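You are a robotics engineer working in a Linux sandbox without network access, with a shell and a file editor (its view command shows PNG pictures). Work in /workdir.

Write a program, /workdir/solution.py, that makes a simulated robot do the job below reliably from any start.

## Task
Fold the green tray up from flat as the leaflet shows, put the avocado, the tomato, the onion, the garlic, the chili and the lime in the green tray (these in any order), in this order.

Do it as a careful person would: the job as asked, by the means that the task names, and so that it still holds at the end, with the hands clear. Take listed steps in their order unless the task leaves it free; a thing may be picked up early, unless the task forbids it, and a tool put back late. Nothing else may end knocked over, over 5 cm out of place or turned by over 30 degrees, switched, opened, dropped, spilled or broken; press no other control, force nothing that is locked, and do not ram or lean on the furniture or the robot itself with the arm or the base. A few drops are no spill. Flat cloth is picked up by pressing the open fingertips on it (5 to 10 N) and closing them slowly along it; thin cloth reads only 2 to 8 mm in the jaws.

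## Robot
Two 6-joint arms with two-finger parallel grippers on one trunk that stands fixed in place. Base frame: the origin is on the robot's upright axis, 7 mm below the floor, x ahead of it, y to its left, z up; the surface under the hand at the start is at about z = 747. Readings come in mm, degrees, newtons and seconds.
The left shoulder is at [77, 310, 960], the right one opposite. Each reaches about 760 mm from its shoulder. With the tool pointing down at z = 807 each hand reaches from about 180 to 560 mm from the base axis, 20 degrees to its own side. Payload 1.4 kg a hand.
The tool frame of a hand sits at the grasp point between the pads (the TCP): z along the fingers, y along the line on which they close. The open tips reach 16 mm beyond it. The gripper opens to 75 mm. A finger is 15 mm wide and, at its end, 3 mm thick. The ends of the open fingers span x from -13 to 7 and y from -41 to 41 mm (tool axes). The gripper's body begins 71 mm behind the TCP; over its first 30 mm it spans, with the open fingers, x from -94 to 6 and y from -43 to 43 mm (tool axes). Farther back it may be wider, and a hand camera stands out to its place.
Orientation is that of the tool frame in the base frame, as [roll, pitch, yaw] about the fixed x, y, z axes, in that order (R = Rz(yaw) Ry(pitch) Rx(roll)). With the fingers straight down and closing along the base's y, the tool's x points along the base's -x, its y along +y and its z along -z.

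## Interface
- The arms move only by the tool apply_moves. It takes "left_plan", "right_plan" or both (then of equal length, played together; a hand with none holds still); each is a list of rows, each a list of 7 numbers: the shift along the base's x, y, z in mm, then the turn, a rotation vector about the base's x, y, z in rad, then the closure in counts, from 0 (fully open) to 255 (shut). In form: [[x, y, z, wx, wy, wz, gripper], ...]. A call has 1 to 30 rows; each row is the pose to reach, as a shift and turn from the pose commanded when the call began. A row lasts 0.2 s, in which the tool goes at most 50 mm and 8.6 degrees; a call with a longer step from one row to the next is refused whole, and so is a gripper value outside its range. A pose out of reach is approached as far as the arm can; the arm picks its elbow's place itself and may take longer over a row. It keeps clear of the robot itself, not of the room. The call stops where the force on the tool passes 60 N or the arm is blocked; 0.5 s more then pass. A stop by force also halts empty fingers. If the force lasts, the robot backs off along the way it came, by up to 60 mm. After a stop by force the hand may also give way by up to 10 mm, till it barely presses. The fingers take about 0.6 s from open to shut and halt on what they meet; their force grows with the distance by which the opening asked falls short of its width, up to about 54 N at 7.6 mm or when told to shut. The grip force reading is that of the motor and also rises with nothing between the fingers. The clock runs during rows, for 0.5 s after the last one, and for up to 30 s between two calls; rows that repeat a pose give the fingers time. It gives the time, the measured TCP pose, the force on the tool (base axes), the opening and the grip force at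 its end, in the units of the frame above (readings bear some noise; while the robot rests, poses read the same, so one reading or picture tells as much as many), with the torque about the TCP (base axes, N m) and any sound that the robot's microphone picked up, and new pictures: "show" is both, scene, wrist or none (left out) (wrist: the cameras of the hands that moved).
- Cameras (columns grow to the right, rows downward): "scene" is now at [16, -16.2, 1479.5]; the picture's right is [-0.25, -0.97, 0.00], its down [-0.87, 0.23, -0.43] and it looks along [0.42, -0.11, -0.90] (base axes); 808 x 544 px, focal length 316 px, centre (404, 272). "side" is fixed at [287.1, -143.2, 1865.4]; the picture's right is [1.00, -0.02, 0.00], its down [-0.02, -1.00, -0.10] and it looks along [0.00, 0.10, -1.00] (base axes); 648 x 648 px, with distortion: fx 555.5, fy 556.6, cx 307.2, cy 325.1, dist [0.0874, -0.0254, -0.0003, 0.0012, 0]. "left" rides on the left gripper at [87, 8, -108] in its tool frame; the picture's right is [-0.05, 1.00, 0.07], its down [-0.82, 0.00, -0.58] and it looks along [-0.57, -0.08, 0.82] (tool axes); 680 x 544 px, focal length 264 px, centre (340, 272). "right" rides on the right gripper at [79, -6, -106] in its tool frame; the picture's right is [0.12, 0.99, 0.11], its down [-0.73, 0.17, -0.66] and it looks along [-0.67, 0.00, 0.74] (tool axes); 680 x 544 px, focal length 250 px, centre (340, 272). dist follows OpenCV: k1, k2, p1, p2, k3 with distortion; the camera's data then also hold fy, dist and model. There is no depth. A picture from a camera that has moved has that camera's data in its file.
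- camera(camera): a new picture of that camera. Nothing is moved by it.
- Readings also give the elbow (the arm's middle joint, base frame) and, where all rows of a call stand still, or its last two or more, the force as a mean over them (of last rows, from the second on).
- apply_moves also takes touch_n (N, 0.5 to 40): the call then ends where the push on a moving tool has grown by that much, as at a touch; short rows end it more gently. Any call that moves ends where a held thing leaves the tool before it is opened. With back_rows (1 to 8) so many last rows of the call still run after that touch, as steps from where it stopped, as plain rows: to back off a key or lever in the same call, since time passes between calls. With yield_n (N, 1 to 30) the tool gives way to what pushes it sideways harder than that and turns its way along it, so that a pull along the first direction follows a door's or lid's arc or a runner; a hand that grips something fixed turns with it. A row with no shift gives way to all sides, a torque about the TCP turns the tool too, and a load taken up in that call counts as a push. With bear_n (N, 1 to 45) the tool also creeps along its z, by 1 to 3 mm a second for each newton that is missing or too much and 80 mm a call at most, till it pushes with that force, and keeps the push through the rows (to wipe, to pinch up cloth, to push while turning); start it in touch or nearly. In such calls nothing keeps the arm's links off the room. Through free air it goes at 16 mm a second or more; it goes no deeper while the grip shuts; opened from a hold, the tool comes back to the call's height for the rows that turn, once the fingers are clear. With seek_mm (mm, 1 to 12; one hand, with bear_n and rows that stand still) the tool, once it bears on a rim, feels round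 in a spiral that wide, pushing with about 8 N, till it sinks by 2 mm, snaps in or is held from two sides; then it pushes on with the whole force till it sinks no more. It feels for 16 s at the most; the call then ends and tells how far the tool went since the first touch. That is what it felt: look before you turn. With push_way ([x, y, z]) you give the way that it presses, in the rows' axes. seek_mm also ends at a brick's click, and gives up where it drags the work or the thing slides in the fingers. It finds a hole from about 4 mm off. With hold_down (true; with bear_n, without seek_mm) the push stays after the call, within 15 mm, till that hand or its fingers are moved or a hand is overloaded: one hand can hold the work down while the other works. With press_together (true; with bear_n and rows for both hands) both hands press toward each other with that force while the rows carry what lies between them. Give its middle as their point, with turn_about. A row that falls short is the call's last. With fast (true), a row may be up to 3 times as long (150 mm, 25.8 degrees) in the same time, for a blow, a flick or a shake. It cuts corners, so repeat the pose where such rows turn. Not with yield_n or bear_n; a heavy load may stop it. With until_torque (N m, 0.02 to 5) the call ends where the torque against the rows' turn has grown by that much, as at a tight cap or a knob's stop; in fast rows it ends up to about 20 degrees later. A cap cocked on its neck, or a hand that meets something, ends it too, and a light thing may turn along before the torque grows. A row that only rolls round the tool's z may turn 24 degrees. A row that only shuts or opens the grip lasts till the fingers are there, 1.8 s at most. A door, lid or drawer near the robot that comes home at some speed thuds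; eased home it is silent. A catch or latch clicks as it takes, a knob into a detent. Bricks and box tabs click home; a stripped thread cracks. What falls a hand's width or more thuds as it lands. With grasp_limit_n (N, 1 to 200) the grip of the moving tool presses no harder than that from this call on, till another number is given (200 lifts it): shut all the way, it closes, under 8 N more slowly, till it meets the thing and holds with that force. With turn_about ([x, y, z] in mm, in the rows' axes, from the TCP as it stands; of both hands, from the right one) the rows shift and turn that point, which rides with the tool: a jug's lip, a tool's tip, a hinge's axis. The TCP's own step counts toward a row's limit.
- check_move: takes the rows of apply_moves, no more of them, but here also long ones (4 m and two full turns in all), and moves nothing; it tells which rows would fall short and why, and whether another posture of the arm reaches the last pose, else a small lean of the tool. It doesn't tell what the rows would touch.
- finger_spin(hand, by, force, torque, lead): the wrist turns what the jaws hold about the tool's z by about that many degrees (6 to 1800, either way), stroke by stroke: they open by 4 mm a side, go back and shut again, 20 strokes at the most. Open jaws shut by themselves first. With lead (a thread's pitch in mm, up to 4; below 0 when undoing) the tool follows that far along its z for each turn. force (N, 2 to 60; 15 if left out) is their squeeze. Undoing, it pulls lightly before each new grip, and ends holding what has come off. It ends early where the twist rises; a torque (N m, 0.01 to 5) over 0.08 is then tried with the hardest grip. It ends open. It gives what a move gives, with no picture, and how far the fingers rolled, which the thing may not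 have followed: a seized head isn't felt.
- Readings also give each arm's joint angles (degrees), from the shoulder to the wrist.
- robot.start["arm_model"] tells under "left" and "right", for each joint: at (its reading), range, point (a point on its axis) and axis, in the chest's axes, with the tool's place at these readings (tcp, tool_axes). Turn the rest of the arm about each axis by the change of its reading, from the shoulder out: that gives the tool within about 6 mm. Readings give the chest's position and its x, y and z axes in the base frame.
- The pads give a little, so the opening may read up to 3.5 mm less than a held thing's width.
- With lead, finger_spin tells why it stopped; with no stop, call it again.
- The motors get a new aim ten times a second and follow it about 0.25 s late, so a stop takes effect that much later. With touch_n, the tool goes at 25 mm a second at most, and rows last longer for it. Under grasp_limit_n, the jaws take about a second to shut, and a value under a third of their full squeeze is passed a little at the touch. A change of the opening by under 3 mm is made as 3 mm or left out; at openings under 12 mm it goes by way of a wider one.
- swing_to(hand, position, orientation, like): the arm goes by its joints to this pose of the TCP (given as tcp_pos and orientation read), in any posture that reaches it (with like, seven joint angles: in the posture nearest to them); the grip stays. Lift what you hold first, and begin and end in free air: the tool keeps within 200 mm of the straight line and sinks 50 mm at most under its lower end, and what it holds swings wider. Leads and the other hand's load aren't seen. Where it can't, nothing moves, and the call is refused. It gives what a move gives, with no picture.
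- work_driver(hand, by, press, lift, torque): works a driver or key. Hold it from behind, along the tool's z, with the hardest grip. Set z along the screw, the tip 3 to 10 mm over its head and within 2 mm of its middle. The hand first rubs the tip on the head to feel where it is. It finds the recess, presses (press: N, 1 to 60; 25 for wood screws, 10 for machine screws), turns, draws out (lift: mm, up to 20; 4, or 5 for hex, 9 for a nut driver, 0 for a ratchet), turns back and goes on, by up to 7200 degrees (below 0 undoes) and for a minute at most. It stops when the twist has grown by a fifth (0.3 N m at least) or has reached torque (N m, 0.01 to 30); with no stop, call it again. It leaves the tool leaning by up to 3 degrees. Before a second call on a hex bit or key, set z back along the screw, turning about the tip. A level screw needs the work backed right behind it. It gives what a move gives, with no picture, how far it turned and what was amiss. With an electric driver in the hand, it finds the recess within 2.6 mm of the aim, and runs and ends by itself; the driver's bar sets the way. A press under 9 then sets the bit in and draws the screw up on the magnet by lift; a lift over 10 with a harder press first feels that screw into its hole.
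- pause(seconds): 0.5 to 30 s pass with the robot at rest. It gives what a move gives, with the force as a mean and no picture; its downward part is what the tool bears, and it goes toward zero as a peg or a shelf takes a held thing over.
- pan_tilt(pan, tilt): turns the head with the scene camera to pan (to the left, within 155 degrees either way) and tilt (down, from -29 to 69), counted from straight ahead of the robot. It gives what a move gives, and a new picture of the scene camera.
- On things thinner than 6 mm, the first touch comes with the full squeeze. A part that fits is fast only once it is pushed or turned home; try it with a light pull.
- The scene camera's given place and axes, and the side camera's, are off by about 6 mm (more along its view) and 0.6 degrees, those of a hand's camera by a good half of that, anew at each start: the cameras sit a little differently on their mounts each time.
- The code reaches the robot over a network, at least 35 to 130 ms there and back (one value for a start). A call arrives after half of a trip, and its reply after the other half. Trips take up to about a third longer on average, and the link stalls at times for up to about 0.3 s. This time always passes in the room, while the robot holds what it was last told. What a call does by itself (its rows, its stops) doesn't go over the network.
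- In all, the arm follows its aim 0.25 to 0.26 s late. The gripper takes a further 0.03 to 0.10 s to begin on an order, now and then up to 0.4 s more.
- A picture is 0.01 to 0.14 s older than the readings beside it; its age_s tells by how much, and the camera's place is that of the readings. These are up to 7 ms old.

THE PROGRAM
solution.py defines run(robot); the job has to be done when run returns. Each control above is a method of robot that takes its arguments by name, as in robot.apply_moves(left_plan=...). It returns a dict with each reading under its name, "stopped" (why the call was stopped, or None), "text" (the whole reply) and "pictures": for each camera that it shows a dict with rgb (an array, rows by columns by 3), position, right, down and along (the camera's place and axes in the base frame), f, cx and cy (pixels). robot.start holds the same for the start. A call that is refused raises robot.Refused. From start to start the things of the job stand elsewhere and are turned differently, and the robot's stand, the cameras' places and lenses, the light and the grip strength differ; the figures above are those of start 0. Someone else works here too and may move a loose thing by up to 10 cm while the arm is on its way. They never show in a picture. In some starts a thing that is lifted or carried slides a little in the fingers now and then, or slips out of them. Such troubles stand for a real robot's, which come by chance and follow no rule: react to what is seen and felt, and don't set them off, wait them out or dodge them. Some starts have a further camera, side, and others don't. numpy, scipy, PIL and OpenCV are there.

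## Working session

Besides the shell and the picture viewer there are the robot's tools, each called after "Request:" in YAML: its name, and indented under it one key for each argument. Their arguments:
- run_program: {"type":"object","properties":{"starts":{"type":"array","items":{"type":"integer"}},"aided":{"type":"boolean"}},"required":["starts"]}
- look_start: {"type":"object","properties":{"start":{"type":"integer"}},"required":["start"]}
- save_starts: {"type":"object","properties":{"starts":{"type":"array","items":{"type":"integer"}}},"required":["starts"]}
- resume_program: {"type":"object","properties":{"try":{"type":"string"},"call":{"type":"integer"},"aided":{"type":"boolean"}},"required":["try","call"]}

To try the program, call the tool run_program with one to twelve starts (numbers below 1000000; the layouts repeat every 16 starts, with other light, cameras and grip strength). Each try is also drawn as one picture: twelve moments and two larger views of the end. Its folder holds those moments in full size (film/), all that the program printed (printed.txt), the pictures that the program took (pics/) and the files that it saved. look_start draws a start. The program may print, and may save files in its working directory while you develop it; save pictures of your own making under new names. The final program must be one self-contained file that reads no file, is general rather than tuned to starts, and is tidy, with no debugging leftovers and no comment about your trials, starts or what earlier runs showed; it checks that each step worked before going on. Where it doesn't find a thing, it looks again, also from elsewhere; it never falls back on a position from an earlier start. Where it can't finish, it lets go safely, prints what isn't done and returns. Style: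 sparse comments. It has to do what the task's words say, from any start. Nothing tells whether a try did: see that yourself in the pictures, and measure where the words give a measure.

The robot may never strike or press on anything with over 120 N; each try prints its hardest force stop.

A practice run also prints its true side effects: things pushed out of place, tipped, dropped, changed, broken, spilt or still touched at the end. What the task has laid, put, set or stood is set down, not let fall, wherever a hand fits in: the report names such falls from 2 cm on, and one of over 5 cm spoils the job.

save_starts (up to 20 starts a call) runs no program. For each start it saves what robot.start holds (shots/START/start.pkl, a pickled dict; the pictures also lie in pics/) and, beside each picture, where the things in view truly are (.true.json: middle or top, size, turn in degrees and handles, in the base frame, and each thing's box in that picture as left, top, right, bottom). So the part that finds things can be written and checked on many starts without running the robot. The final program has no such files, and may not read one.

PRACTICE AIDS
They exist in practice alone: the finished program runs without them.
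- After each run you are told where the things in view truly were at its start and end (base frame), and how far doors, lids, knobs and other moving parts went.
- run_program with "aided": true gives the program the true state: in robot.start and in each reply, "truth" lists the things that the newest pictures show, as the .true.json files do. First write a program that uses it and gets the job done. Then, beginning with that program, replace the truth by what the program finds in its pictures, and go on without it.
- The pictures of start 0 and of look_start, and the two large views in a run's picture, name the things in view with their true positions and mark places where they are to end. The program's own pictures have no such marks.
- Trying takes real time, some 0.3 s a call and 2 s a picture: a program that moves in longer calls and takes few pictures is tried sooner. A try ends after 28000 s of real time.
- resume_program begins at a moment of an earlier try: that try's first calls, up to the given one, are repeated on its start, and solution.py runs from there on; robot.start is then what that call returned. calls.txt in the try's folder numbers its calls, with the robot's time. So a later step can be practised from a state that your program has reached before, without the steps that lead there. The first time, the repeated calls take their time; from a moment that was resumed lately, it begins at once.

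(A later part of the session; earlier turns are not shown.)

```bash
cd /workdir && python3 -c "
import pickle, numpy as np, cv2
s=pickle.load(open('shots/1/start.pkl','rb'))
im=s['pictures']['scene']['rgb'][115:270,305:515]
a=cv2.resize(im,None,fx=5,fy=5,interpolation=cv2.INTER_CUBIC)
cv2.imwrite('view/leaf.png',a[:,:,::-1])
s=pickle.load(open('shots/14/start.pkl','rb'))
im=s['pictures']['scene']['rgb'][215:370,250:530]
a=cv2.resize(im,None,fx=4,fy=4,interpolation=cv2.INTER_CUBIC)
cv2.imwrite('view/blank.png',a[:,:,::-1])
"
python3 -c "
import json,glob,numpy as np
np.set_printoptions(precision=1,suppress=True)
acc={}
for i in range(16):
    d={}
    for f in glob.glob(f'shots/{i}/pics/*.true.json'):
        for t in json.load(open(f))['things']: d[t['name']]=t
    T=d['green tray']; c=np.array(T['centre']); a=np.radians(T['yaw']+90)
    R=np.array([[np.cos(a),np.sin(a),0],[-np.sin(a),np.cos(a),0],[0,0,1]])
    for n,t in d.items():
        if 'pivot' in t:
            acc.setdefault(n,[]).append(np.r_[R@(t['centre']-c),R@(t['pivot']-c),R@t['axis'],R@(t['handles'][0]-c) if 'handles' in t else [0,0,0],t['now'],t['shut_open']])
for n,v in sorted(acc.items()):
    v=np.array(v); m=v.mean(0)
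    print(n,len(v),'c',m[:3],'p',m[3:6],'ax',m[6:9],'h',m[9:12],'now',v[:,12].min(),v[:,12].max(),m[13:])
"
```

```text
green tray back wall 8 c [113.2   0.2   0. ] p [86.6  0.5  0. ] ax [ 0. -1.  0.] h [0. 0. 0.] now 0.0 0.0 [90.  0.]
green tray front wall 11 c [-113.2   -0.1    0. ] p [-86.6  -0.1   0. ] ax [0. 1. 0.] h [0. 0. 0.] now 0.0 0.0 [90.  0.]
green tray left back ear 8 c [111.7 169.4   0. ] p [113.8 130.2   0. ] ax [1. 0. 0.] h [107.4 204.6   0. ] now 0.0 0.0 [90.  0.]
green tray left front ear 11 c [-111.6  169.4    0. ] p [-113.5  130.1    0. ] ax [ 1. -0.  0.] h [-107.5  204.5    0. ] now 0.0 0.0 [90.  0.]
green tray left inner wall 12 c [ -0.2 219.3   0. ] p [ -0.  193.1   0. ] ax [1. 0. 0.] h [ -0.3 237.3   0. ] now 0.0 0.0 [90.  0.]
green tray left outer wall 9 c [  0.1 160.    0. ] p [  0.  133.5   0. ] ax [ 1. -0.  0.] h [0. 0. 0.] now 0.0 0.0 [90.  0.]
green tray left wall top 12 c [  0.1 189.9   0. ] p [  0.2 186.4   0. ] ax [ 1. -0.  0.] h [0. 0. 0.] now 0.0 0.0 [90.  0.]
green tray right back ear 10 c [ 111.6 -169.2    0. ] p [ 113.7 -130.     0. ] ax [-1.  0.  0.] h [ 107.7 -204.5    0. ] now 0.0 0.0 [90.  0.]
green tray right front ear 11 c [-112.3 -168.9    0. ] p [-114.3 -129.5    0. ] ax [-1.  0.  0.] h [-108.4 -204.1    0. ] now 0.0 0.0 [90.  0.]
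green tray right inner wall 11 c [  -0.5 -219.2    0. ] p [  -0.4 -193.1    0. ] ax [-1.  0.  0.] h [  -0.7 -237.3    0. ] now 0.0 0.0 [90.  0.]
green tray right outer wall 12 c [  -0.2 -160.     0. ] p [  -0.2 -133.4    0. ] ax [-1.  0.  0.] h [0. 0. 0.] now 0.0 0.0 [90.  0.]
green tray right wall top 11 c [  -0.6 -190.     0. ] p [  -0.4 -186.1    0. ] ax [-1.  0.  0.] h [0. 0. 0.] now 0.0 0.0 [90.  0.]
```

View /workdir/view/leaf.png

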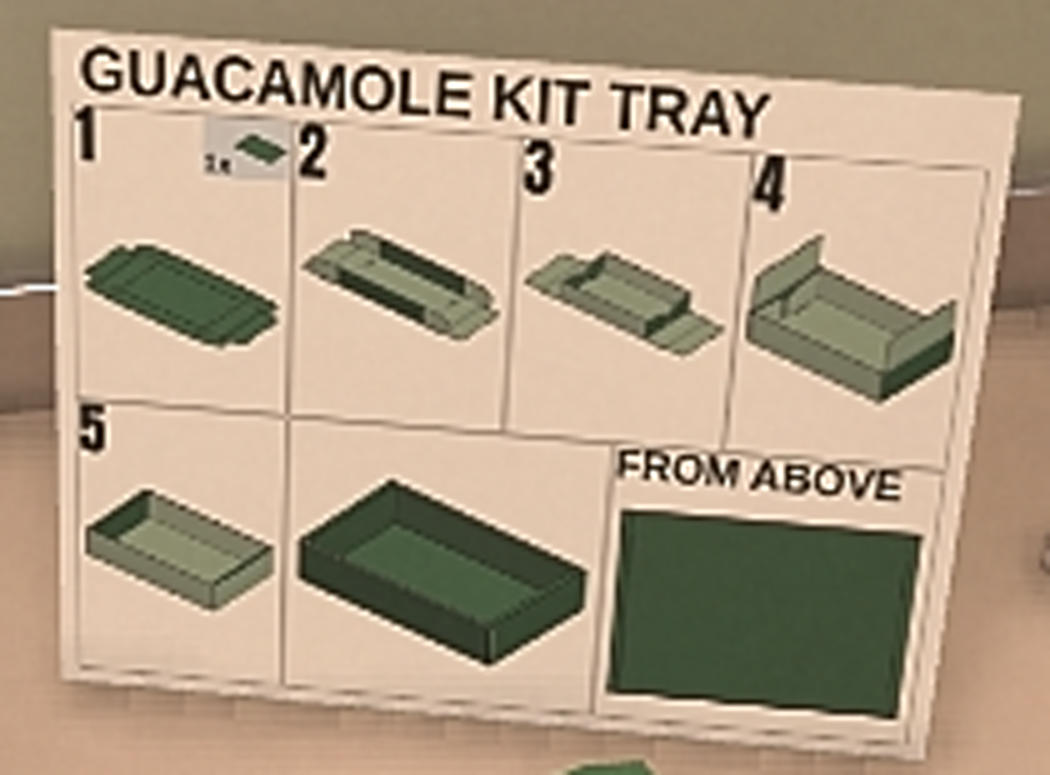

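View /workdir/view/blank.png

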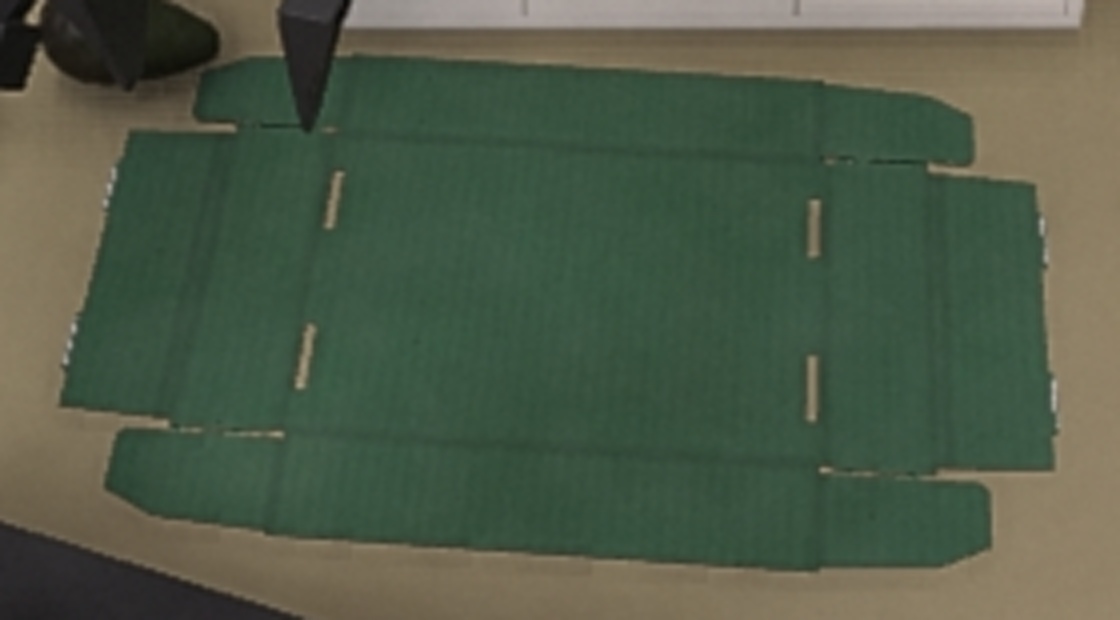

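```bash
mkdir -p /workdir/dev && cd /workdir && cat > solution.py <<'EOF'
import numpy as np, time, os, pickle
def run(robot):
    t=time.time()
    print(os.getcwd())
    print(robot.start.keys())
    print(str(robot.start.get('truth'))[:600])
    r=robot.pan_tilt(pan=0,tilt=62); print(r['text'])
    rows=[[0,-20*i,0,0,0,0,0] for i in range(1,13)]
    r=robot.apply_moves(right_plan=rows,show='both'); print(r['text']); print(r.keys())
    r=robot.check_move(right_plan=[[500,0,0,0,0,0,0]]); print(r)
    rows=[[5*i,25*i,-15*i,0,0,0,255] for i in range(1,14)]
    r=robot.apply_moves(right_plan=rows,show='both'); print(r['text'])
    rows=[[0,0,-3*i,0,0,0,255] for i in range(1,25)]
    r=robot.apply_moves(right_plan=rows,show='both',touch_n=4); print(r['text'])
    r=robot.pause(seconds=1); print(r['text'])
    rows=[[0,0,10*i,0,0,0,255] for i in range(1,5)]
    r=robot.apply_moves(right_plan=rows); print(r['text'])
    r=robot.camera(camera='side'); print(r['text']); print(r.keys())
    print(time.time()-t)
EOF
```

```text
(no output)
```

Request:
run_program:
  starts: [0]
  aided: true

```text
start 0: the program ran to its end; ended at 15 s after 8 calls; force stops 0; side effects: none; picture: runs/002_start0/film.png
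truly, at the start (base frame, mm): green tray middle [370.0, -15.0, 748.0], turned -85.0 degrees; avocado middle [597.0, 242.0, 775.0], turned 74.0 degrees; green tray inside top [374.0, -14.0, 750.0], turned -85.0 degrees; tomato middle [350.0, -342.0, 767.0], turned -90.0 degrees; onion middle [455.0, -477.0, 772.0], turned -125.0 degrees; garlic middle [223.0, -307.0, 768.0], turned -151.0 degrees; chili middle [387.0, 342.0, 758.0], turned -102.0 degrees; lime middle [492.0, 311.0, 770.0], turned 25.0 degrees; green tray right front ear middle [272.0, -192.0, 748.0], turned to 0.0 degrees (shut 90.0, open 0.0); green tray right outer wall middle [383.0, -174.0, 748.0], turned to 0.0 degrees (shut 90.0, open 0.0); green tray right wall top middle [385.0, -204.0, 748.0], turned to 0.0 degrees (shut 90.0, open 0.0); green tray front wall middle [257.0, -24.0, 748.0], turned to 0.0 degrees (shut 90.0, open 0.0); green tray right inner wall middle [388.0, -233.0, 748.0], turned to 0.0 degrees (shut 90.0, open 0.0); green tray left inner wall middle [352.0, 204.0, 748.0], turned to 0.0 degrees (shut 90.0, open 0.0); green tray right back ear middle [495.0, -174.0, 748.0], turned to 0.0 degrees (shut 90.0, open 0.0); green tray left wall top middle [354.0, 175.0, 748.0], turned to 0.0 degrees (shut 90.0, open 0.0)
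truly, at the end (base frame, mm): green tray middle [370.0, -15.0, 748.0], turned -85.0 degrees; avocado middle [597.0, 242.0, 775.0], turned 74.0 degrees; green tray inside top [374.0, -14.0, 750.0], turned -85.0 degrees; tomato middle [350.0, -342.0, 767.0], turned -90.0 degrees; onion middle [455.0, -477.0, 772.0], turned -125.0 degrees; garlic middle [223.0, -307.0, 768.0], turned -151.0 degrees; chili middle [387.0, 342.0, 758.0], turned -102.0 degrees; lime middle [492.0, 311.0, 770.0], turned 25.0 degrees; green tray front wall middle [257.0, -24.0, 748.0], turned to -0.0 degrees (shut 90.0, open 0.0); green tray right outer wall middle [383.0, -174.0, 748.0], turned to -0.0 degrees (shut 90.0, open 0.0); green tray back wall middle [482.0, -5.0, 748.0], turned to -0.0 degrees (shut 90.0, open 0.0); green tray right wall top middle [385.0, -204.0, 748.0], turned to -0.0 degrees (shut 90.0, open 0.0); green tray right front ear middle [272.0, -192.0, 748.0], turned to -0.0 degrees (shut 90.0, open 0.0); green tray right back ear middle [495.0, -174.0, 748.0], turned to -0.0 degrees (shut 90.0, open 0.0); green tray right inner wall middle [388.0, -233.0, 748.0], turned to -0.0 degrees (shut 90.0, open 0.0); green tray left outer wall middle [357.0, 145.0, 748.0], turned to -0.0 degrees (shut 90.0, open 0.0)
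truly, parts that move: green tray right front ear turns from 90 (shut) to 0 (open) degrees: 0 at the start, 0 to 0 on the way, -0 at the end; green tray right outer wall turns from 90 (shut) to 0 (open) degrees: 0 at the start, 0 to 0 on the way, -0 at the end; green tray right wall top turns from 90 (shut) to 0 (open) degrees: 0 at the start, 0 to 0 on the way, -0 at the end; green tray front wall turns from 90 (shut) to 0 (open) degrees: 0 at the start, 0 to 0 on the way, -0 at the end; green tray right inner wall turns from 90 (shut) to 0 (open) degrees: 0 at the start, 0 to 0 on the way, -0 at the end; green tray left inner wall turns from 90 (shut) to 0 (open) degrees: 0 at the start, 0 to 0 on the way, 0 at the end; green tray right back ear turns from 90 (shut) to 0 (open) degrees: 0 at the start, 0 to 0 on the way, -0 at the end; green tray left wall top turns from 90 (shut) to 0 (open) degrees: 0 at the start, 0 to 0 on the way, 0 at the end
.3]
left_moment: [-0.02, 0.0, 0.0]
left_grip_width: 75.0
left_gripper_force: 0.1
left_joint angles: [-29.3, 4.6, 0.0, 104.5, 70.7, 90.4, -29.3]
left_elbow: [95.9, 320.0, 1222.9]
right_tcp_pos: [364.4, -61.1, 766.3]
right_orientation: [179.4, -0.4, -179.9]
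right_wrist_force: [0.7, -1.6, 1.3]
right_moment: [-0.06, 0.03, 0.01]
right_grip_width: 0.0
right_gripper_force: 35.0
right_joint angles: [34.2, 46.2, 0.0, 90.4, 43.4, 89.3, 34.1]
right_elbow: [234.1, -182.1, 1142.9]
right joints allow a turn about the tool's z of: [80.0, -160.0]
chest position: [-0.1, -0.2, 959.9]
chest axes: [[1.0, 0.0, 0.0], [0.0, 1.0, 0.0], [0.0, 0.0, 1.0]]
head pan, tilt: [0.0, 62.0]
stopped in row 17 (right hand): the force on the tool changed by as much as was asked; the commanded pose now lies on the row's line, as far along as the tool got
time_s: 13.5
left_tcp_pos: [270.7, 444.7, 959.3]
left_orientation: [179.6, -0.1, -179.9]
left_wrist_force: [-0.7, 0.7, 0.0]
left_mean force: [-0.44, 0.07, 0.25]
left_moment: [-0.01, -0.01, -0.01]
left_grip_width: 75.0
left_gripper_force: 0.0
left_joint angles: [-29.3, 4.6, 0.0, 104.5, 70.7, 90.4, -29.3]
left_elbow: [95.9, 320.0, 1222.9]
right_tcp_pos: [364.1, -61.0, 766.2]
right_orientation: [179.5, -0.2, -180.0]
right_wrist_force: [0.1, -0.1, 1.7]
right_mean force: [0.79, 0.9, 0.67]
right_moment: [0.02, 0.0, 0.02]
right_grip_width: 0.0
right_gripper_force: 34.4
right_joint angles: [34.3, 46.0, 0.0, 90.6, 43.2, 89.5, 34.3]
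right_elbow: [232.9, -182.0, 1143.1]
chest position: [-0.1, -0.2, 959.9]
chest axes: [[1.0, 0.0, 0.0], [0.0, 1.0, 0.0], [0.0, 0.0, 1.0]]
head pan, tilt: [0.0, 62.0]
time_s: 14.8
left_tcp_pos: [270.7, 444.7, 959.3]
left_orientation: [179.6, -0.1, -179.9]
left_wrist_force: [0.1, -0.7, 1.0]
left_moment: [0.02, -0.03, 0.01]
left_grip_width: 75.0
left_gripper_force: 0.1
left_joint angles: [-29.3, 4.6, 0.0, 104.5, 70.7, 90.4, -29.3]
left_elbow: [95.9, 320.0, 1222.9]
right_tcp_pos: [363.4, -61.6, 804.8]
right_orientation: [179.7, -0.4, -179.9]
right_wrist_force: [-0.7, -0.5, -0.9]
right_moment: [0.02, -0.01, -0.02]
right_grip_width: 0.0
right_gripper_force: 34.5
right_joint angles: [34.3, 41.8, 0.0, 88.3, 50.0, 89.5, 34.2]
right_elbow: [222.1, -189.1, 1157.1]
right joints allow a turn about the tool's z of: [80.0, -160.0]
chest position: [-0.1, -0.2, 959.9]
chest axes: [[1.0, 0.0, 0.0], [0.0, 1.0, 0.0], [0.0, 0.0, 1.0]]
head pan, tilt: [0.0, 62.0]
taken
dict_keys(['stopped', 'text', 'taken', 'truth', 'pictures'])
23.788144826889038
```

```bash
cd /workdir && ls -R runs/002_start0 | head -60; grep -v '^left_\|^chest' runs/002_start0/printed.txt | head -60 | cut -c1-900; cat runs/002_start0/calls.txt | cut -c1-200
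```

```text
runs/002_start0:
calls.txt
film
film.png
pics
printed.txt
solution.py

runs/002_start0/film:
00_0s.png
01_0s.png
02_1s.png
03_1s.png
04_4s.png
05_4s.png
06_8s.png
07_8s.png
08_12s.png
09_12s.png
10_15s.png
11_15s.png

runs/002_start0/pics:
000_left.json
000_left.png
000_right.json
000_right.png
000_scene.json
000_scene.png
000_side.json
000_side.png
001_scene.json
001_scene.png
002_right.json
002_right.png
002_scene.json
002_scene.png
004_right.json
004_right.png
004_scene.json
004_scene.png
005_right.json
005_right.png
005_scene.json
005_scene.png
008_side.json
008_side.png
/workdir/runs/002_start0
dict_keys(['stopped', 'text', 'time_s', 'left_tcp_pos', 'left_orientation', 'left_wrist_force', 'left_moment', 'left_grip_width', 'left_gripper_force', 'left_joint angles', 'left_elbow', 'right_tcp_pos', 'right_orientation', 'right_wrist_force', 'right_moment', 'right_grip_width', 'right_gripper_force', 'right_joint angles', 'right_elbow', 'chest position', 'chest axes', 'head pan, tilt', 'truth', 'pictures', 'arm_model'])
[{'name': 'green tray', 'centre': [370.0, -15.0, 748.0], 'size': [266.0, 173.0, 3.0], 'yaw': -85.0, 'tilt': 0, 'foot_top_z': [747.0, 750.0]}, {'name': 'avocado', 'centre': [597.0, 242.0, 775.0], 'size': [92.0, 58.0, 55.0], 'yaw': 74.0, 'tilt': 0, 'foot_top_z': [747.0, 802.0]}, {'name': 'green tray inside', 'top': [374.0, -14.0, 750.0], 'size': [222.0, 146.0], 'yaw': -85.0}, {'name': 'tomato', 'centre': [350.0, -342.0, 767.0], 'size': [52.0, 53.0, 41.0], 'yaw': -90.0, 'tilt': 0, 'foot_top_z': [747.0, 788.0]}, {'name': 'onion', 'centre': [455.0, -477.0, 772.0], 'size': [48.0, 48.0, 50.0], 'yaw':
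time_s: 1.3
right_tcp_pos: [299.2, -147.4, 1006.3]
right_orientation: [179.9, -0.1, -179.9]
right_wrist_force: [-0.8, 0.1, 0.1]
right_moment: [0.02, 0.0, 0.01]
right_grip_width: 75.0
right_gripper_force: 0.0
right_joint angles: [28.3, 11.2, 0.0, 86.3, 82.5, 89.8, 28.2]
right_elbow: [122.9, -265.9, 1219.0]
head pan, tilt: [0.0, 62.0]
time_s: 4.3
right_tcp_pos: [298.8, -388.6, 1005.9]
right_orientation: [-179.7, -0.3, 179.9]
right_wrist_force: [-2.7, 0.5, -1.6]
right_moment: [-0.02, -0.01, -0.04]
right_grip_width: 75.0
right_gripper_force: 0.0
right_joint angles: [-17.2, 5.6, 0.0, 92.8, 81.7, 90.3, -17.1]
right_elbow: [104.0, -314.0, 1223.0]
right joints allow a turn about the tool's z of: [140.0, -100.0]
head pan, tilt: [0.0, 62.0]
dict_keys(['stopped', 'text', 'time_s', 'left_tcp_pos', 'left_orientation', 'left_wrist_force', 'left_moment', 'left_grip_width', 'left_gripper_force', 'left_joint angles', 'left_elbow', 'right_tcp_pos', 'right_orientation', 'right_wrist_force', 'right_moment', 'right_grip_width', 'right_gripper_force', 'right_joint angles', 'right_elbow', "right joints allow a turn about the tool's z of", 'chest position', 'chest axes', 'head pan, tilt', 'truth', 'pictures'])
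{'stopped': None, 'text': 'right hand would fall short: row 1 (row 1: joint 4 at its end (1 is at the shoulder); short by 406.0 mm and 0.0 degrees; no clear posture reaches the last pose from here)', 'right hand would fall short': 'row 1 (row 1: joint 4 at its end (1 is at the shoulder); short by 406.0 mm and 0.0 degrees; no clear posture reaches the last pose from here)', 'truth': [{'name': 'green tray', 'centre': [370.0, -15.0, 748.0], 'size': [266.0, 173.0, 3.0], 'yaw': -85.0, 'tilt': 0, 'foot_top_z': [747.0, 750.0]}, {'name': 'avocado', 'centre': [597.0, 242.0, 775.0], 'size': [92.0, 58.0, 55.0], 'yaw': 74.0, 'tilt': 0, 'foot_top_z': [747.0, 802.0]}, {'name': 'green tray inside', 'top': [374.0, -14.0, 750.0], 'size': [222.0, 146.0], 'yaw': -85.0}, {'name': 'tomato', 'centre': [350.0, -342.0, 767.0], 'size': [52.0, 53.0, 41.0], 'yaw': -90.0, 'tilt': 0, 'foot_top_z': [747.0, 788.0]}, {
time_s: 7.8
right_tcp_pos: [364.0, -62.2, 811.6]
right_orientation: [179.6, -0.5, -179.8]
right_wrist_force: [-1.9, -1.1, 0.4]
right_moment: [0.04, 0.05, 0.01]
right_grip_width: 0.0
right_gripper_force: 34.2
right_joint angles: [34.1, 41.2, 0.0, 87.6, 51.4, 89.4, 33.9]
right_elbow: [220.9, -190.8, 1159.0]
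right joints allow a turn about the tool's z of: [80.0, -160.0]
head pan, tilt: [0.0, 62.0]
time_s: 11.9
right_tcp_pos: [364.4, -61.1, 766.3]
right_orientation: [179.4, -0.4, -179.9]
right_wrist_force: [0.7, -1.6, 1.3]
right_moment: [-0.06, 0.03, 0.01]
right_grip_width: 0.0
right_gripper_force: 35.0
right_joint angles: [34.2, 46.2, 0.0, 90.4, 43.4, 89.3, 34.1]
right_elbow: [234.1, -182.1, 1142.9]
right joints allow a turn about the tool's z of: [80.0, -160.0]
head pan, tilt: [0.0, 62.0]
stopped in row 17 (right hand): the force on the tool changed by as much as was asked; the commanded pose now lies on the row's line, as far along as the tool got
time_s: 13.5
right_tcp_pos: [364.1, -61.0, 766.2]
right_orientation: [179.5, -0.2, -180.0]
right_wrist_force: [0.1, -0.1, 1.7]
right_mean force: [0.79, 0.9, 0.67]
right_moment: [0.02, 0.0, 0.02]
right_grip_width: 0.0
right_gripper_force: 34.4
right_joint angles: [34.3, 46.0, 0.0, 90.6, 43.2, 89.5, 34.3]
right_elbow: [232.9, -182.0, 1143.1]
head pan, tilt: [0.0, 62.0]
1 1.3 s pan_tilt
2 4.3 s apply_moves
3 4.4 s check_move
4 7.8 s apply_moves
5 11.9 s apply_moves
6 13.5 s pause
7 14.8 s apply_moves
8 14.9 s camera
```

View /workdir/runs/002_start0/film.png

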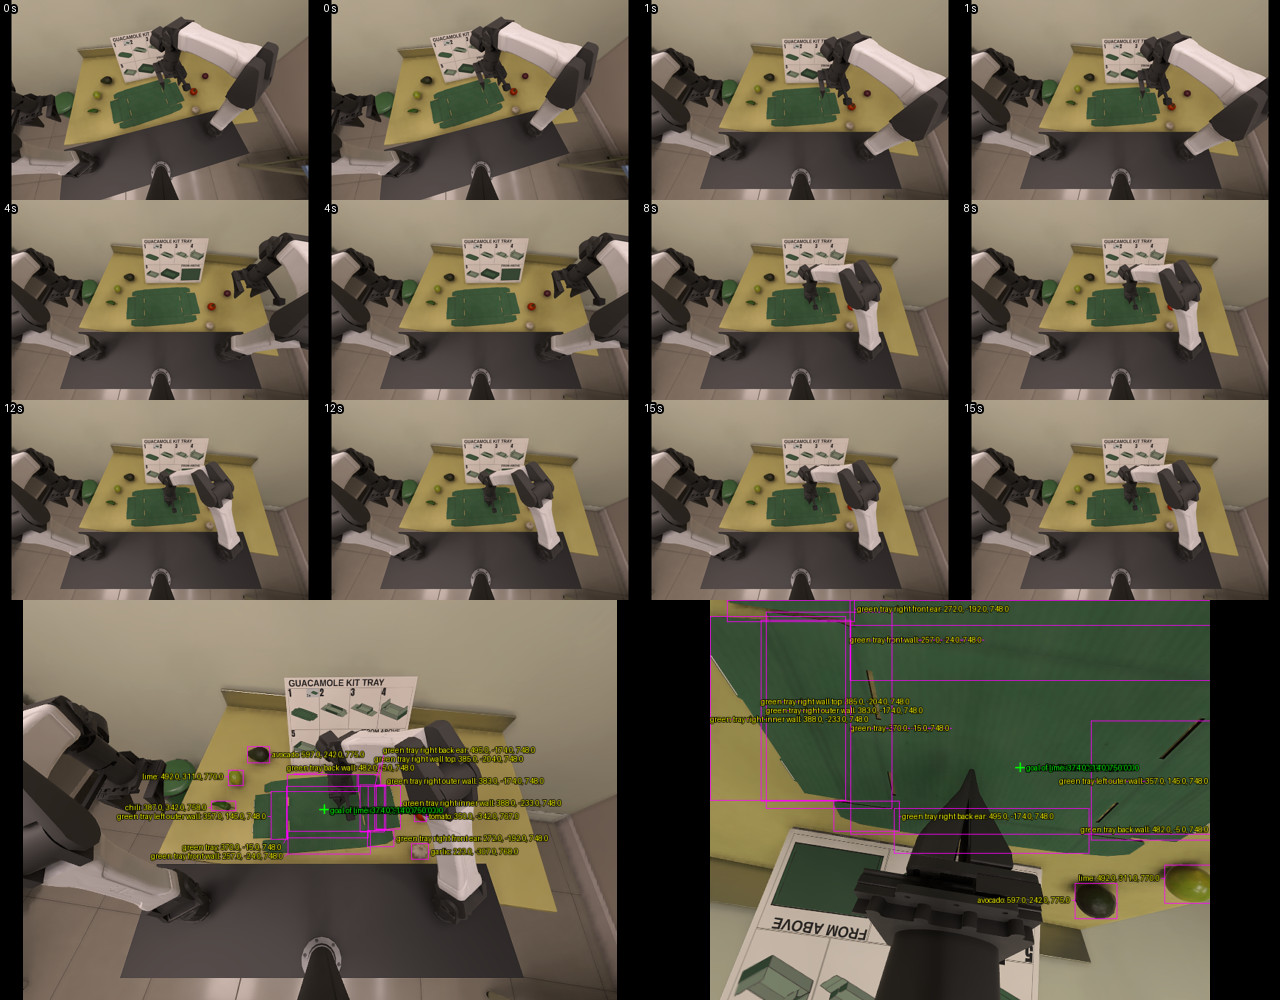

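```bash
cd /workdir && cat > dev/lib.py <<'EOF'
import numpy as np, cv2, pickle, time
from scipy.spatial.transform import Rotation as Rot
np.set_printoptions(precision=1, suppress=True, linewidth=200)
HANDS = ('left', 'right')
def unit(v):
    v = np.asarray(v, float); return v / np.linalg.norm(v)
def rz(deg): return Rot.from_euler('z', deg, degrees=True).as_matrix()
def rx(deg): return Rot.from_euler('x', deg, degrees=True).as_matrix()
def ry(deg): return Rot.from_euler('y', deg, degrees=True).as_matrix()
def rot(axis, deg): return Rot.from_rotvec(unit(axis) * np.radians(deg)).as_matrix()
DOWN = np.diag([-1., 1., -1.])
def frame(z, x=None, y=None):
    z = unit(z)
    if x is not None:
        x = unit(np.asarray(x, float) - z * np.dot(x, z)); y = np.cross(z, x)
    else:
        y = unit(np.asarray(y, float) - z * np.dot(y, z)); x = np.cross(y, z)
    return np.column_stack([x, y, z])
LIM = np.array([[-148, 173], [-88, 118], [2, 175], [-88, 88], [2, 178], [-118, 118]], float)
def ik(hand, p, R):
    s = 1 if hand == 'left' else -1
    w = np.asarray(p, float) - 166.3 * R[:, 2] - 44.5 * R[:, 0] - [60, 300 * s, 960]
    a = np.arctan2(w[1], w[0])
    u = np.array([np.cos(a), np.sin(a), 0]); n = np.array([-u[1], u[0], 0])
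    z = R[:, 2]
    pit = np.arctan2(z @ u, z[2])
    if pit < 0: pit += 2 * np.pi
    r = w @ u - 74 * np.sin(pit) - 20; h = w[2] - 74 * np.cos(pit)
    d = np.hypot(r, h); L1, L2 = 264., 252.3
    c = (d * d - L1 * L1 - L2 * L2) / (2 * L1 * L2)
    if abs(c) > 1: return None
    e = np.arccos(c)
    q2 = np.arctan2(r, h) - np.arctan2(L2 * np.sin(e), L1 + L2 * np.cos(e))
    q4 = np.degrees(e) + 13.76; q2 = np.degrees(q2)
    q5 = np.degrees(pit) - q2 - q4
    q6 = 90 + s * np.degrees(np.arcsin(z @ n))
    a6 = -np.cos(pit) * u + np.array([0, 0, np.sin(pit)])
    q7 = s * np.degrees(np.arctan2(-R[:, 1] @ a6, -R[:, 0] @ a6))
    return np.array([-s * np.degrees(a), q2, q4, q5, q6, q7])
def margin(hand, p, R):
    q = ik(hand, p, R)
    if q is None: return -99.
    m = np.minimum(q - LIM[:, 0], LIM[:, 1] - q); m[2] = min(m[2], q[2] - 14)
    return float(m.min())
_log = None
def log(*a):
    global _log
    if _log is None: _log = open('log.txt', 'a')
    print(*a, file=_log, flush=True)
SHORT = {'front wall': 'F', 'back wall': 'B', 'left front ear': 'lf', 'left back ear': 'lb', 'right front ear': 'rf', 'right back ear': 'rb',
         'left outer wall': 'Lo', 'left wall top': 'Lt', 'left inner wall': 'Li', 'right outer wall': 'Ro', 'right wall top': 'Rt', 'right inner wall': 'Ri'}
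class Bot:
    def __init__(self, robot):
        self.robot = robot; self.r = robot.start; self.n = 0
        self.cmd = {h: self.pose(h) for h in HANDS}
        self.grip = {h: float(np.clip(255 * (1 - self.r[h + '_grip_width'] / 75), 0, 255)) for h in HANDS}
        self.truth = {}; self.note(robot.start)
    def note(self, r):
        self.seen = {t['name'].replace('green tray ', ''): t for t in r.get('truth', [])}
        self.truth.update(self.seen)
    def call(self, name, **kw):
        self.n += 1
        r = getattr(self.robot, name)(**kw)
        if 'time_s' in r: self.r = r
        self.note(r)
        extra = [l for l in r['text'].split('\n') if not l.startswith(('left_', 'right_', 'chest', 'head', 'time_s', 'left joints', 'right joints', 'taken'))]
        if extra: log('  #%d' % self.n, ' | '.join(extra)[:200])
        return r
    def pose(self, h):
        return np.array(self.r[h + '_tcp_pos'], float), Rot.from_euler('xyz', self.r[h + '_orientation'], degrees=True).as_matrix()
    def force(self, h): return np.array(self.r.get(h + '_mean force', self.r[h + '_wrist_force']))
    def swing(self, h, p, R):
        q = ik(h, p, R); kw = {}
        if q is not None: kw['like'] = [q[0], q[1], 0., *q[2:]]
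        self.call('swing_to', hand=h, position=[float(v) for v in p], orientation=Rot.from_matrix(R).as_euler('xyz', degrees=True).tolist(), **kw)
        self.cmd[h] = (np.array(p, float), R)
    def interp(self, h, way, step, turn=8.):
        p, R = self.cmd[h]; g = self.grip[h]; out = []
        for w in way:
            p1 = p if w[0] is None else np.asarray(w[0], float); R1 = R if len(w) < 2 or w[1] is None else w[1]
            if len(w) > 2 and w[2] is not None: g = w[2]
            st = w[3] if len(w) > 3 else step
            rv = Rot.from_matrix(R1 @ R.T).as_rotvec()
            n = max(1, int(np.ceil(max(np.linalg.norm(p1 - p) / st, np.degrees(np.linalg.norm(rv)) / turn))))
            out += [(p + (p1 - p) * k / n, Rot.from_rotvec(rv * k / n).as_matrix() @ R, g) for k in range(1, n + 1)]
            p, R = p1, R1
        return out
    def move(self, ways, step=30., turn=8., **kw):
        P = {h: self.interp(h, w, step, turn) for h, w in ways.items()}
        n = max(len(v) for v in P.values())
        for h in P:
            P[h] += [P[h][-1]] * (n - len(P[h]))
            m = min(margin(h, p, R) for p, R, g in P[h])
            if m < 0: log('  !! margin', h, m)
        for i in range(0, n, 30):
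            plans = {}
            for h in P:
                p0, R0 = self.cmd[h]
                plans[h + '_plan'] = [[*map(float, p - p0), *map(float, Rot.from_matrix(R @ R0.T).as_rotvec()), float(g)] for p, R, g in P[h][i:i + 30]]
            r = self.call('apply_moves', **plans, **kw)
            for h in P:
                seg = P[h][i:i + 30]
                if r['stopped']:
                    pts = [self.cmd[h]] + [s[:2] for s in seg]; pm = self.pose(h)[0]; best = None
                    for (a, Ra), (b, Rb) in zip(pts, pts[1:]):
                        t = np.clip((pm - a) @ (b - a) / max((b - a) @ (b - a), 1e-9), 0, 1); c = a + t * (b - a)
                        if best is None or np.linalg.norm(c - pm) < best[0]: best = (np.linalg.norm(c - pm), c, Rb if t > .5 else Ra)
                    self.cmd[h] = best[1:]
                else: self.cmd[h] = seg[-1][:2]
                self.grip[h] = seg[-1][2]
            if r['stopped']: break
        return r
    def go(self, h, p=None, R=None, g=None, **kw): return self.move({h: [(p, R, g)]}, **kw)
    def rel(self, h, d, **kw): return self.go(h, self.cmd[h][0] + d, **kw)
    def pic(self, cam, name=None):
        r = self.call('camera', camera=cam); p = r['pictures'][cam]
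        if name: pickle.dump((p, {k: v for k, v in self.r.items() if k != 'pictures'}, self.seen), open(name + '.pkl', 'wb'))
        return p
    def tray(self):
        t = self.truth['green tray']; yaw = (t['yaw'] + 180) % 180 - 90
        return np.array([*t['centre'][:2], t['foot_top_z'][0]], float), rz(yaw)
    def state(self, tag, cams=('side',)):
        seen = {}
        for c in cams: self.pic(c); seen.update(self.seen)
        t = self.truth['green tray']
        log('#%d %s:' % (self.n, tag), ' '.join('%s=%.0f' % (v, seen[k]['now']) for k, v in SHORT.items() if k in seen and abs(seen[k]['now']) > .4), '| tray', t['centre'], t['yaw'], t['tilt'])
    def show(self, h, tag=''):
        p, R = self.pose(h)
        log('   #%d %s %s at' % (self.n, tag, h), p, 'cmd-meas', self.cmd[h][0] - p, 'rot', np.degrees(Rot.from_matrix(self.cmd[h][1] @ R.T).as_rotvec()), 'F', self.force(h), 'w', self.r[h + '_grip_width'])
EOF
cat > dev/mk.sh <<'EOF'
#!/bin/bash
cat /workdir/dev/lib.py "$@" > /workdir/solution.py
EOF
chmod +x dev/mk.sh
cat > dev/sheet.py <<'EOF'
import sys,cv2,numpy as np,os
# sheet.py out cols width [x0,y0,x1,y1] files...
out,cols,w=sys.argv[1],int(sys.argv[2]),int(sys.argv[3]); fs=sys.argv[4:]; crop=None; ims=[]
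for f in fs:
    if f=='-': crop=None; continue
    if not f.endswith('.png'): crop=list(map(int,f.split(','))); continue
    im=cv2.imread(f)
    if crop: im=im[crop[1]:crop[3],crop[0]:crop[2]]
    im=cv2.resize(im,(w,int(w*im.shape[0]/im.shape[1])),interpolation=cv2.INTER_CUBIC if w>im.shape[1] else cv2.INTER_AREA)
    im=(255*(im/255.)**0.75).astype(np.uint8)
    cv2.putText(im,os.path.basename(f)[:-4],(4,14),0,.45,(0,255,255),1); ims.append(im)
h=max(i.shape[0] for i in ims)
ims=[np.vstack([i,np.zeros((h-i.shape[0],w,3),np.uint8)]) for i in ims]
while len(ims)%cols: ims.append(np.zeros_like(ims[0]))
cv2.imwrite('/workdir/view/'+out+'.png',np.vstack([np.hstack(ims[i:i+cols]) for i in range(0,len(ims),cols)]))
EOF
cd dev && python3 -c "
from lib import *
import pickle
s=pickle.load(open('../shots/0/start.pkl','rb'))
def fk(m,q):
    R=np.array(m['tool_axes']).T; p=np.array(m['tcp'])
    for j in reversed([0,1,3,4,5,6]):
        Q=rot(m['axis'][j],q[j]-m['at'][j]); c=np.array(m['point'][j]); p=Q@(p-c)+c; R=Q@R
    return p+[0,0,960],R
rng=np.random.default_rng(0)
for h in HANDS:
  for k in range(4):
    q=np.array([rng.uniform(-50,50),rng.uniform(10,70),0,rng.uniform(40,120),rng.uniform(-40,60),rng.uniform(40,140),rng.uniform(-100,100)])
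    p,R=fk(s['arm_model'][h],q); print(h,ik(h,p,R)-q[[0,1,3,4,5,6]])
"
cat > e1.py <<'EOF'
def run(robot):
    b=Bot(robot)
    b.call('pan_tilt',pan=0,tilt=62)
    # fingers held up toward the head camera
    for i,(R,g) in enumerate([(frame([0,1,0],x=[-1,0,0.]),255),(frame([0,1,0],x=[0,0,1.]),255),(frame([0,1,0],x=[0,0,1.]),0)]):
        R=ry(-40)@R
        p=np.array([230,0,1230.])
        log(ik('right',p,R))
        try:
            b.swing('right',p,R); b.go('right',g=g); b.pic('scene','g%d'%i)
        except robot.Refused as e: log(e)
    c,T=b.tray()
    b.swing('right',c+T@[0,-270,120],DOWN)
    R=T@rx(45)@rz(90)@DOWN
    b.go('right',c+T@[0,-260,100],R,255)
    b.go('right',c+T@[0,-260,25],R,255); b.show('right'); b.pic('right','e0')
    b.go('right',c+T@[0,-200,25],R,255); b.show('right'); b.pic('right','e1')
    b.go('right',c+T@[0,-200,25],T@rz(90)@DOWN,255); b.show('right'); b.pic('right','e2')
EOF
./mk.sh e1.py
```

```text
left [-0.1 -0.1  0.3 -0.1 -0.   0.1]
left [ 0.1  0.   0.1 -0.  -0.   0.1]
left [-0.  -0.  -0.   0.1 -0.   0. ]
left [-0.  -0.1  0.2 -0.  -0.   0. ]
right [-0.   0.1 -0.1  0.   0.  -0. ]
right [ 0.   0.1 -0.2  0.1  0.   0. ]
right [ 0.   0.  -0.1  0.1 -0.   0. ]
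right [-0.   0.1 -0.2  0.1 -0.  -0. ]
```

Request:
run_program:
  starts: [0]
  aided: true

```text
start 0: the program ran to its end; ended at 13 s after 14 calls; force stops 0; side effects: none; picture: runs/003_start0/film.png
truly, at the start (base frame, mm): green tray middle [370.0, -15.0, 748.0], turned -85.0 degrees; avocado middle [597.0, 242.0, 775.0], turned 74.0 degrees; green tray inside top [374.0, -14.0, 750.0], turned -85.0 degrees; tomato middle [350.0, -342.0, 767.0], turned -90.0 degrees; onion middle [455.0, -477.0, 772.0], turned -125.0 degrees; garlic middle [223.0, -307.0, 768.0], turned -151.0 degrees; chili middle [387.0, 342.0, 758.0], turned -102.0 degrees; lime middle [492.0, 311.0, 770.0], turned 25.0 degrees; green tray right front ear middle [272.0, -192.0, 748.0], turned to 0.0 degrees (shut 90.0, open 0.0); green tray right outer wall middle [383.0, -174.0, 748.0], turned to 0.0 degrees (shut 90.0, open 0.0); green tray right wall top middle [385.0, -204.0, 748.0], turned to 0.0 degrees (shut 90.0, open 0.0); green tray front wall middle [257.0, -24.0, 748.0], turned to 0.0 degrees (shut 90.0, open 0.0); green tray right inner wall middle [388.0, -233.0, 748.0], turned to 0.0 degrees (shut 90.0, open 0.0); green tray left inner wall middle [352.0, 204.0, 748.0], turned to 0.0 degrees (shut 90.0, open 0.0); green tray right back ear middle [495.0, -174.0, 748.0], turned to 0.0 degrees (shut 90.0, open 0.0); green tray left wall top middle [354.0, 175.0, 748.0], turned to 0.0 degrees (shut 90.0, open 0.0)
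truly, at the end (base frame, mm): green tray middle [370.0, -15.0, 748.0], turned -85.0 degrees; avocado middle [597.0, 242.0, 775.0], turned 74.0 degrees; green tray inside top [374.0, -14.0, 750.0], turned -85.0 degrees; tomato middle [350.0, -342.0, 767.0], turned -90.0 degrees; onion middle [455.0, -477.0, 772.0], turned -125.0 degrees; garlic middle [223.0, -307.0, 768.0], turned -151.0 degrees; chili middle [387.0, 342.0, 758.0], turned -102.0 degrees; lime middle [492.0, 311.0, 770.0], turned 25.0 degrees; green tray right wall top middle [385.0, -204.0, 748.0], turned to 0.0 degrees (shut 90.0, open 0.0); green tray right inner wall middle [388.0, -233.0, 748.0], turned to 0.0 degrees (shut 90.0, open 0.0); green tray right outer wall middle [383.0, -174.0, 748.0], turned to 0.0 degrees (shut 90.0, open 0.0); green tray right back ear middle [495.0, -174.0, 748.0], turned to 0.0 degrees (shut 90.0, open 0.0); green tray right front ear middle [272.0, -192.0, 748.0], turned to 0.0 degrees (shut 90.0, open 0.0); green tray back wall middle [482.0, -5.0, 748.0], turned to 0.0 degrees (shut 90.0, open 0.0); green tray front wall middle [257.0, -24.0, 748.0], turned to 0.0 degrees (shut 90.0, open 0.0); leaflet middle [654.0, -95.0, 880.0], turned -89.0 degrees
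truly, parts that move: green tray right front ear turns from 90 (shut) to 0 (open) degrees: 0 at the start, 0 to 0 on the way, 0 at the end; green tray right outer wall turns from 90 (shut) to 0 (open) degrees: 0 at the start, 0 to 0 on the way, 0 at the end; green tray right wall top turns from 90 (shut) to 0 (open) degrees: 0 at the start, 0 to 0 on the way, 0 at the end; green tray front wall turns from 90 (shut) to 0 (open) degrees: 0 at the start, 0 to 0 on the way, 0 at the end; green tray right inner wall turns from 90 (shut) to 0 (open) degrees: 0 at the start, 0 to 0 on the way, 0 at the end; green tray left inner wall turns from 90 (shut) to 0 (open) degrees: 0 at the start, 0 to 0 on the way, 0 at the end; green tray right back ear turns from 90 (shut) to 0 (open) degrees: 0 at the start, 0 to 0 on the way, 0 at the end; green tray left wall top turns from 90 (shut) to 0 (open) degrees: 0 at the start, 0 to 0 on the way, 0 at the end
```

```bash
cd /workdir/runs/003_start0 && cat log.txt; ls pics | grep png | tr '\n' ' '; cd pics; python3 /workdir/dev/sheet.py a 3 480 330,110,600,310 004_scene.png 007_scene.png 010_scene.png - $(ls 0*_right.png | tail -3) || python3 /workdir/dev/sheet.py a 3 480 $(ls 0*_scene.png | tail -2) $(ls 0*_right.png | tail -3)
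```

```text
[ 33.2 -21.5 113.1  -1.6  33.2  50. ]
[ 33.9 -23.9 128.9 -15.   33.9 140. ]
it found no way there; nothing moved
[ 33.9 -23.9 128.9 -15.   33.9 140. ]
it found no way there; nothing moved
   #9  right at [ 392.6 -274.3  772.8] cmd-meas [ 0.1  0.3 -0.8] rot [0.1 0.1 0. ] F [ 1.  -0.5  0.1] w 0.0
   #11  right at [ 386.3 -214.8  771.6] cmd-meas [1.1 0.6 0.4] rot [ 0.1  0.1 -0. ] F [ 1.8 -0.3 -0.4] w 0.0
   #13  right at [ 387.7 -213.8  772.4] cmd-meas [-0.3 -0.4 -0.4] rot [-0.1  0.3 -0.4] F [-1.6 -0.9 -0.5] w 0.0
000_left.png 000_right.png 000_scene.png 000_side.png 001_scene.png 004_scene.png 011_right.png 013_right.png 015_right.png [ WARN:0@0.050] global loadsave.cpp:275 findDecoder imread_('007_scene.png'): can't open/read file: check file path/integrity
Traceback (most recent call last):
  File "/workdir/dev/sheet.py", line 8, in <module>
    if crop: im=im[crop[1]:crop[3],crop[0]:crop[2]]
                ~~^^^^^^^^^^^^^^^^^^^^^^^^^^^^^^^^^
TypeError: 'NoneType' object is not subscriptable
```

View /workdir/view/a.png

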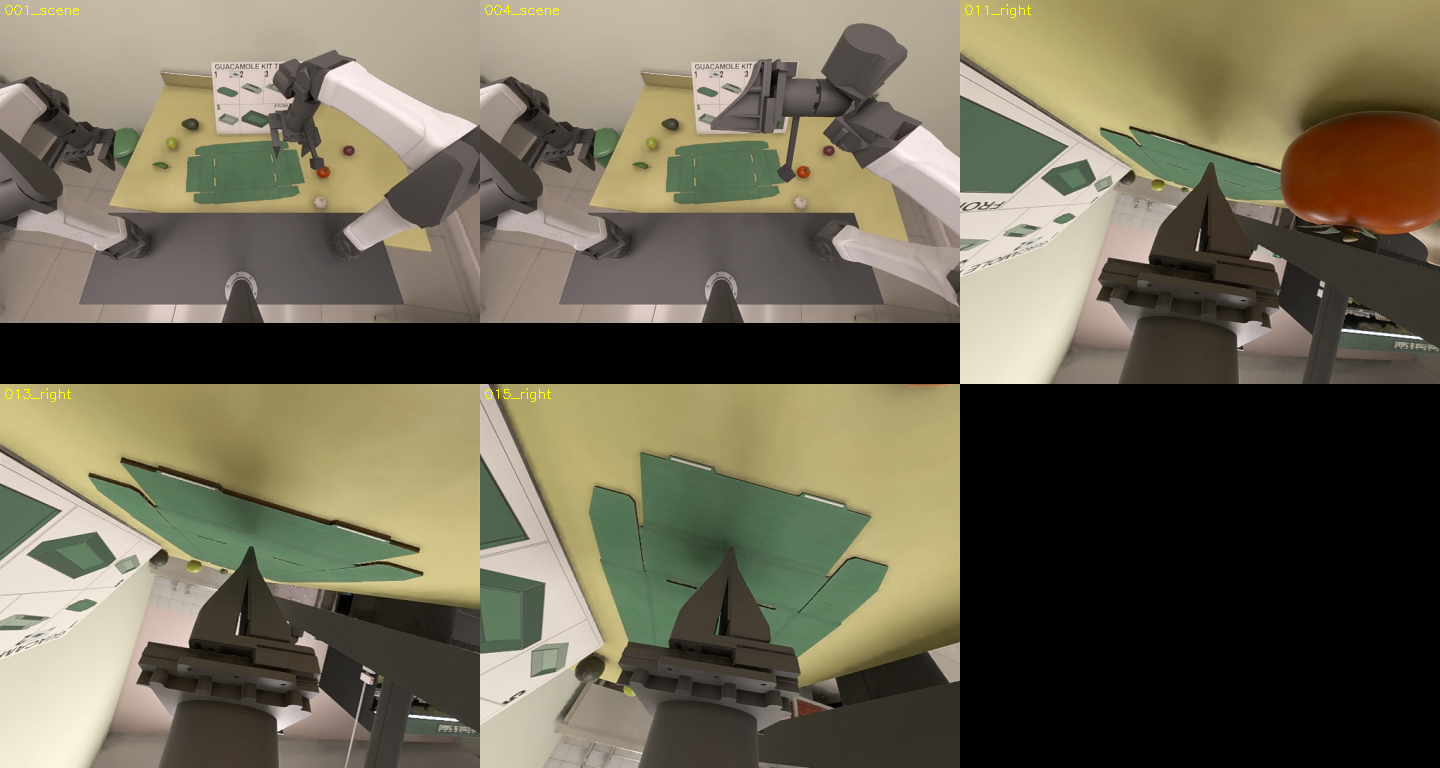

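```bash
cd /workdir/dev && cat > cam.py <<'EOF'
import numpy as np, cv2
def project(pic, P):
    d=np.asarray(P,float)-pic['position']
    z=d@pic['along']; x=d@pic['right']/z; y=d@pic['down']/z
    if 'dist' in pic:
        k1,k2,p1,p2,k3=pic['dist']; r=x*x+y*y; k=1+r*(k1+r*(k2+r*k3))
        x,y=x*k+2*p1*x*y+p2*(r+2*x*x), y*k+p1*(r+2*y*y)+2*p2*x*y
    return np.stack([pic['f']*x+pic['cx']-.5,pic.get('fy',pic['f'])*y+pic['cy']-.5],-1)
EOF
python3 -c "
from lib import *
from cam import *
pic,r,seen=pickle.load(open('../runs/003_start0/g0.pkl','rb'))
p=np.array(r['right_tcp_pos']);R=Rot.from_euler('xyz',r['right_orientation'],degrees=True).as_matrix()
print(R.T@(pic['position']-p))
s=3
Z,X=np.meshgrid(np.arange(30,-260,-1/s),np.arange(-130,120,1/s))
uv=project(pic,p+X[...,None]*R[:,0]+Z[...,None]*R[:,2]).astype(np.float32)
im=cv2.remap(pic['rgb'],uv,None,cv2.INTER_CUBIC)
for z in range(20,-260,-20):
    cv2.line(im,((30-z)*s,0),((30-z)*s,8),(255,0,0)); cv2.putText(im,str(z),((30-z)*s-10,20),0,.4,(255,0,0))
    for x in range(-120,120,20): cv2.circle(im,((30-z)*s,(x+130)*s),1,(0,255,255),-1)
for x in range(-120,120,20): cv2.putText(im,str(x),(0,(x+130)*s+4),0,.4,(255,0,0))
cv2.imwrite('../view/a.png',im[:,:,::-1])
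"
```

```text
[ -0.1 327.4  -2. ]
```

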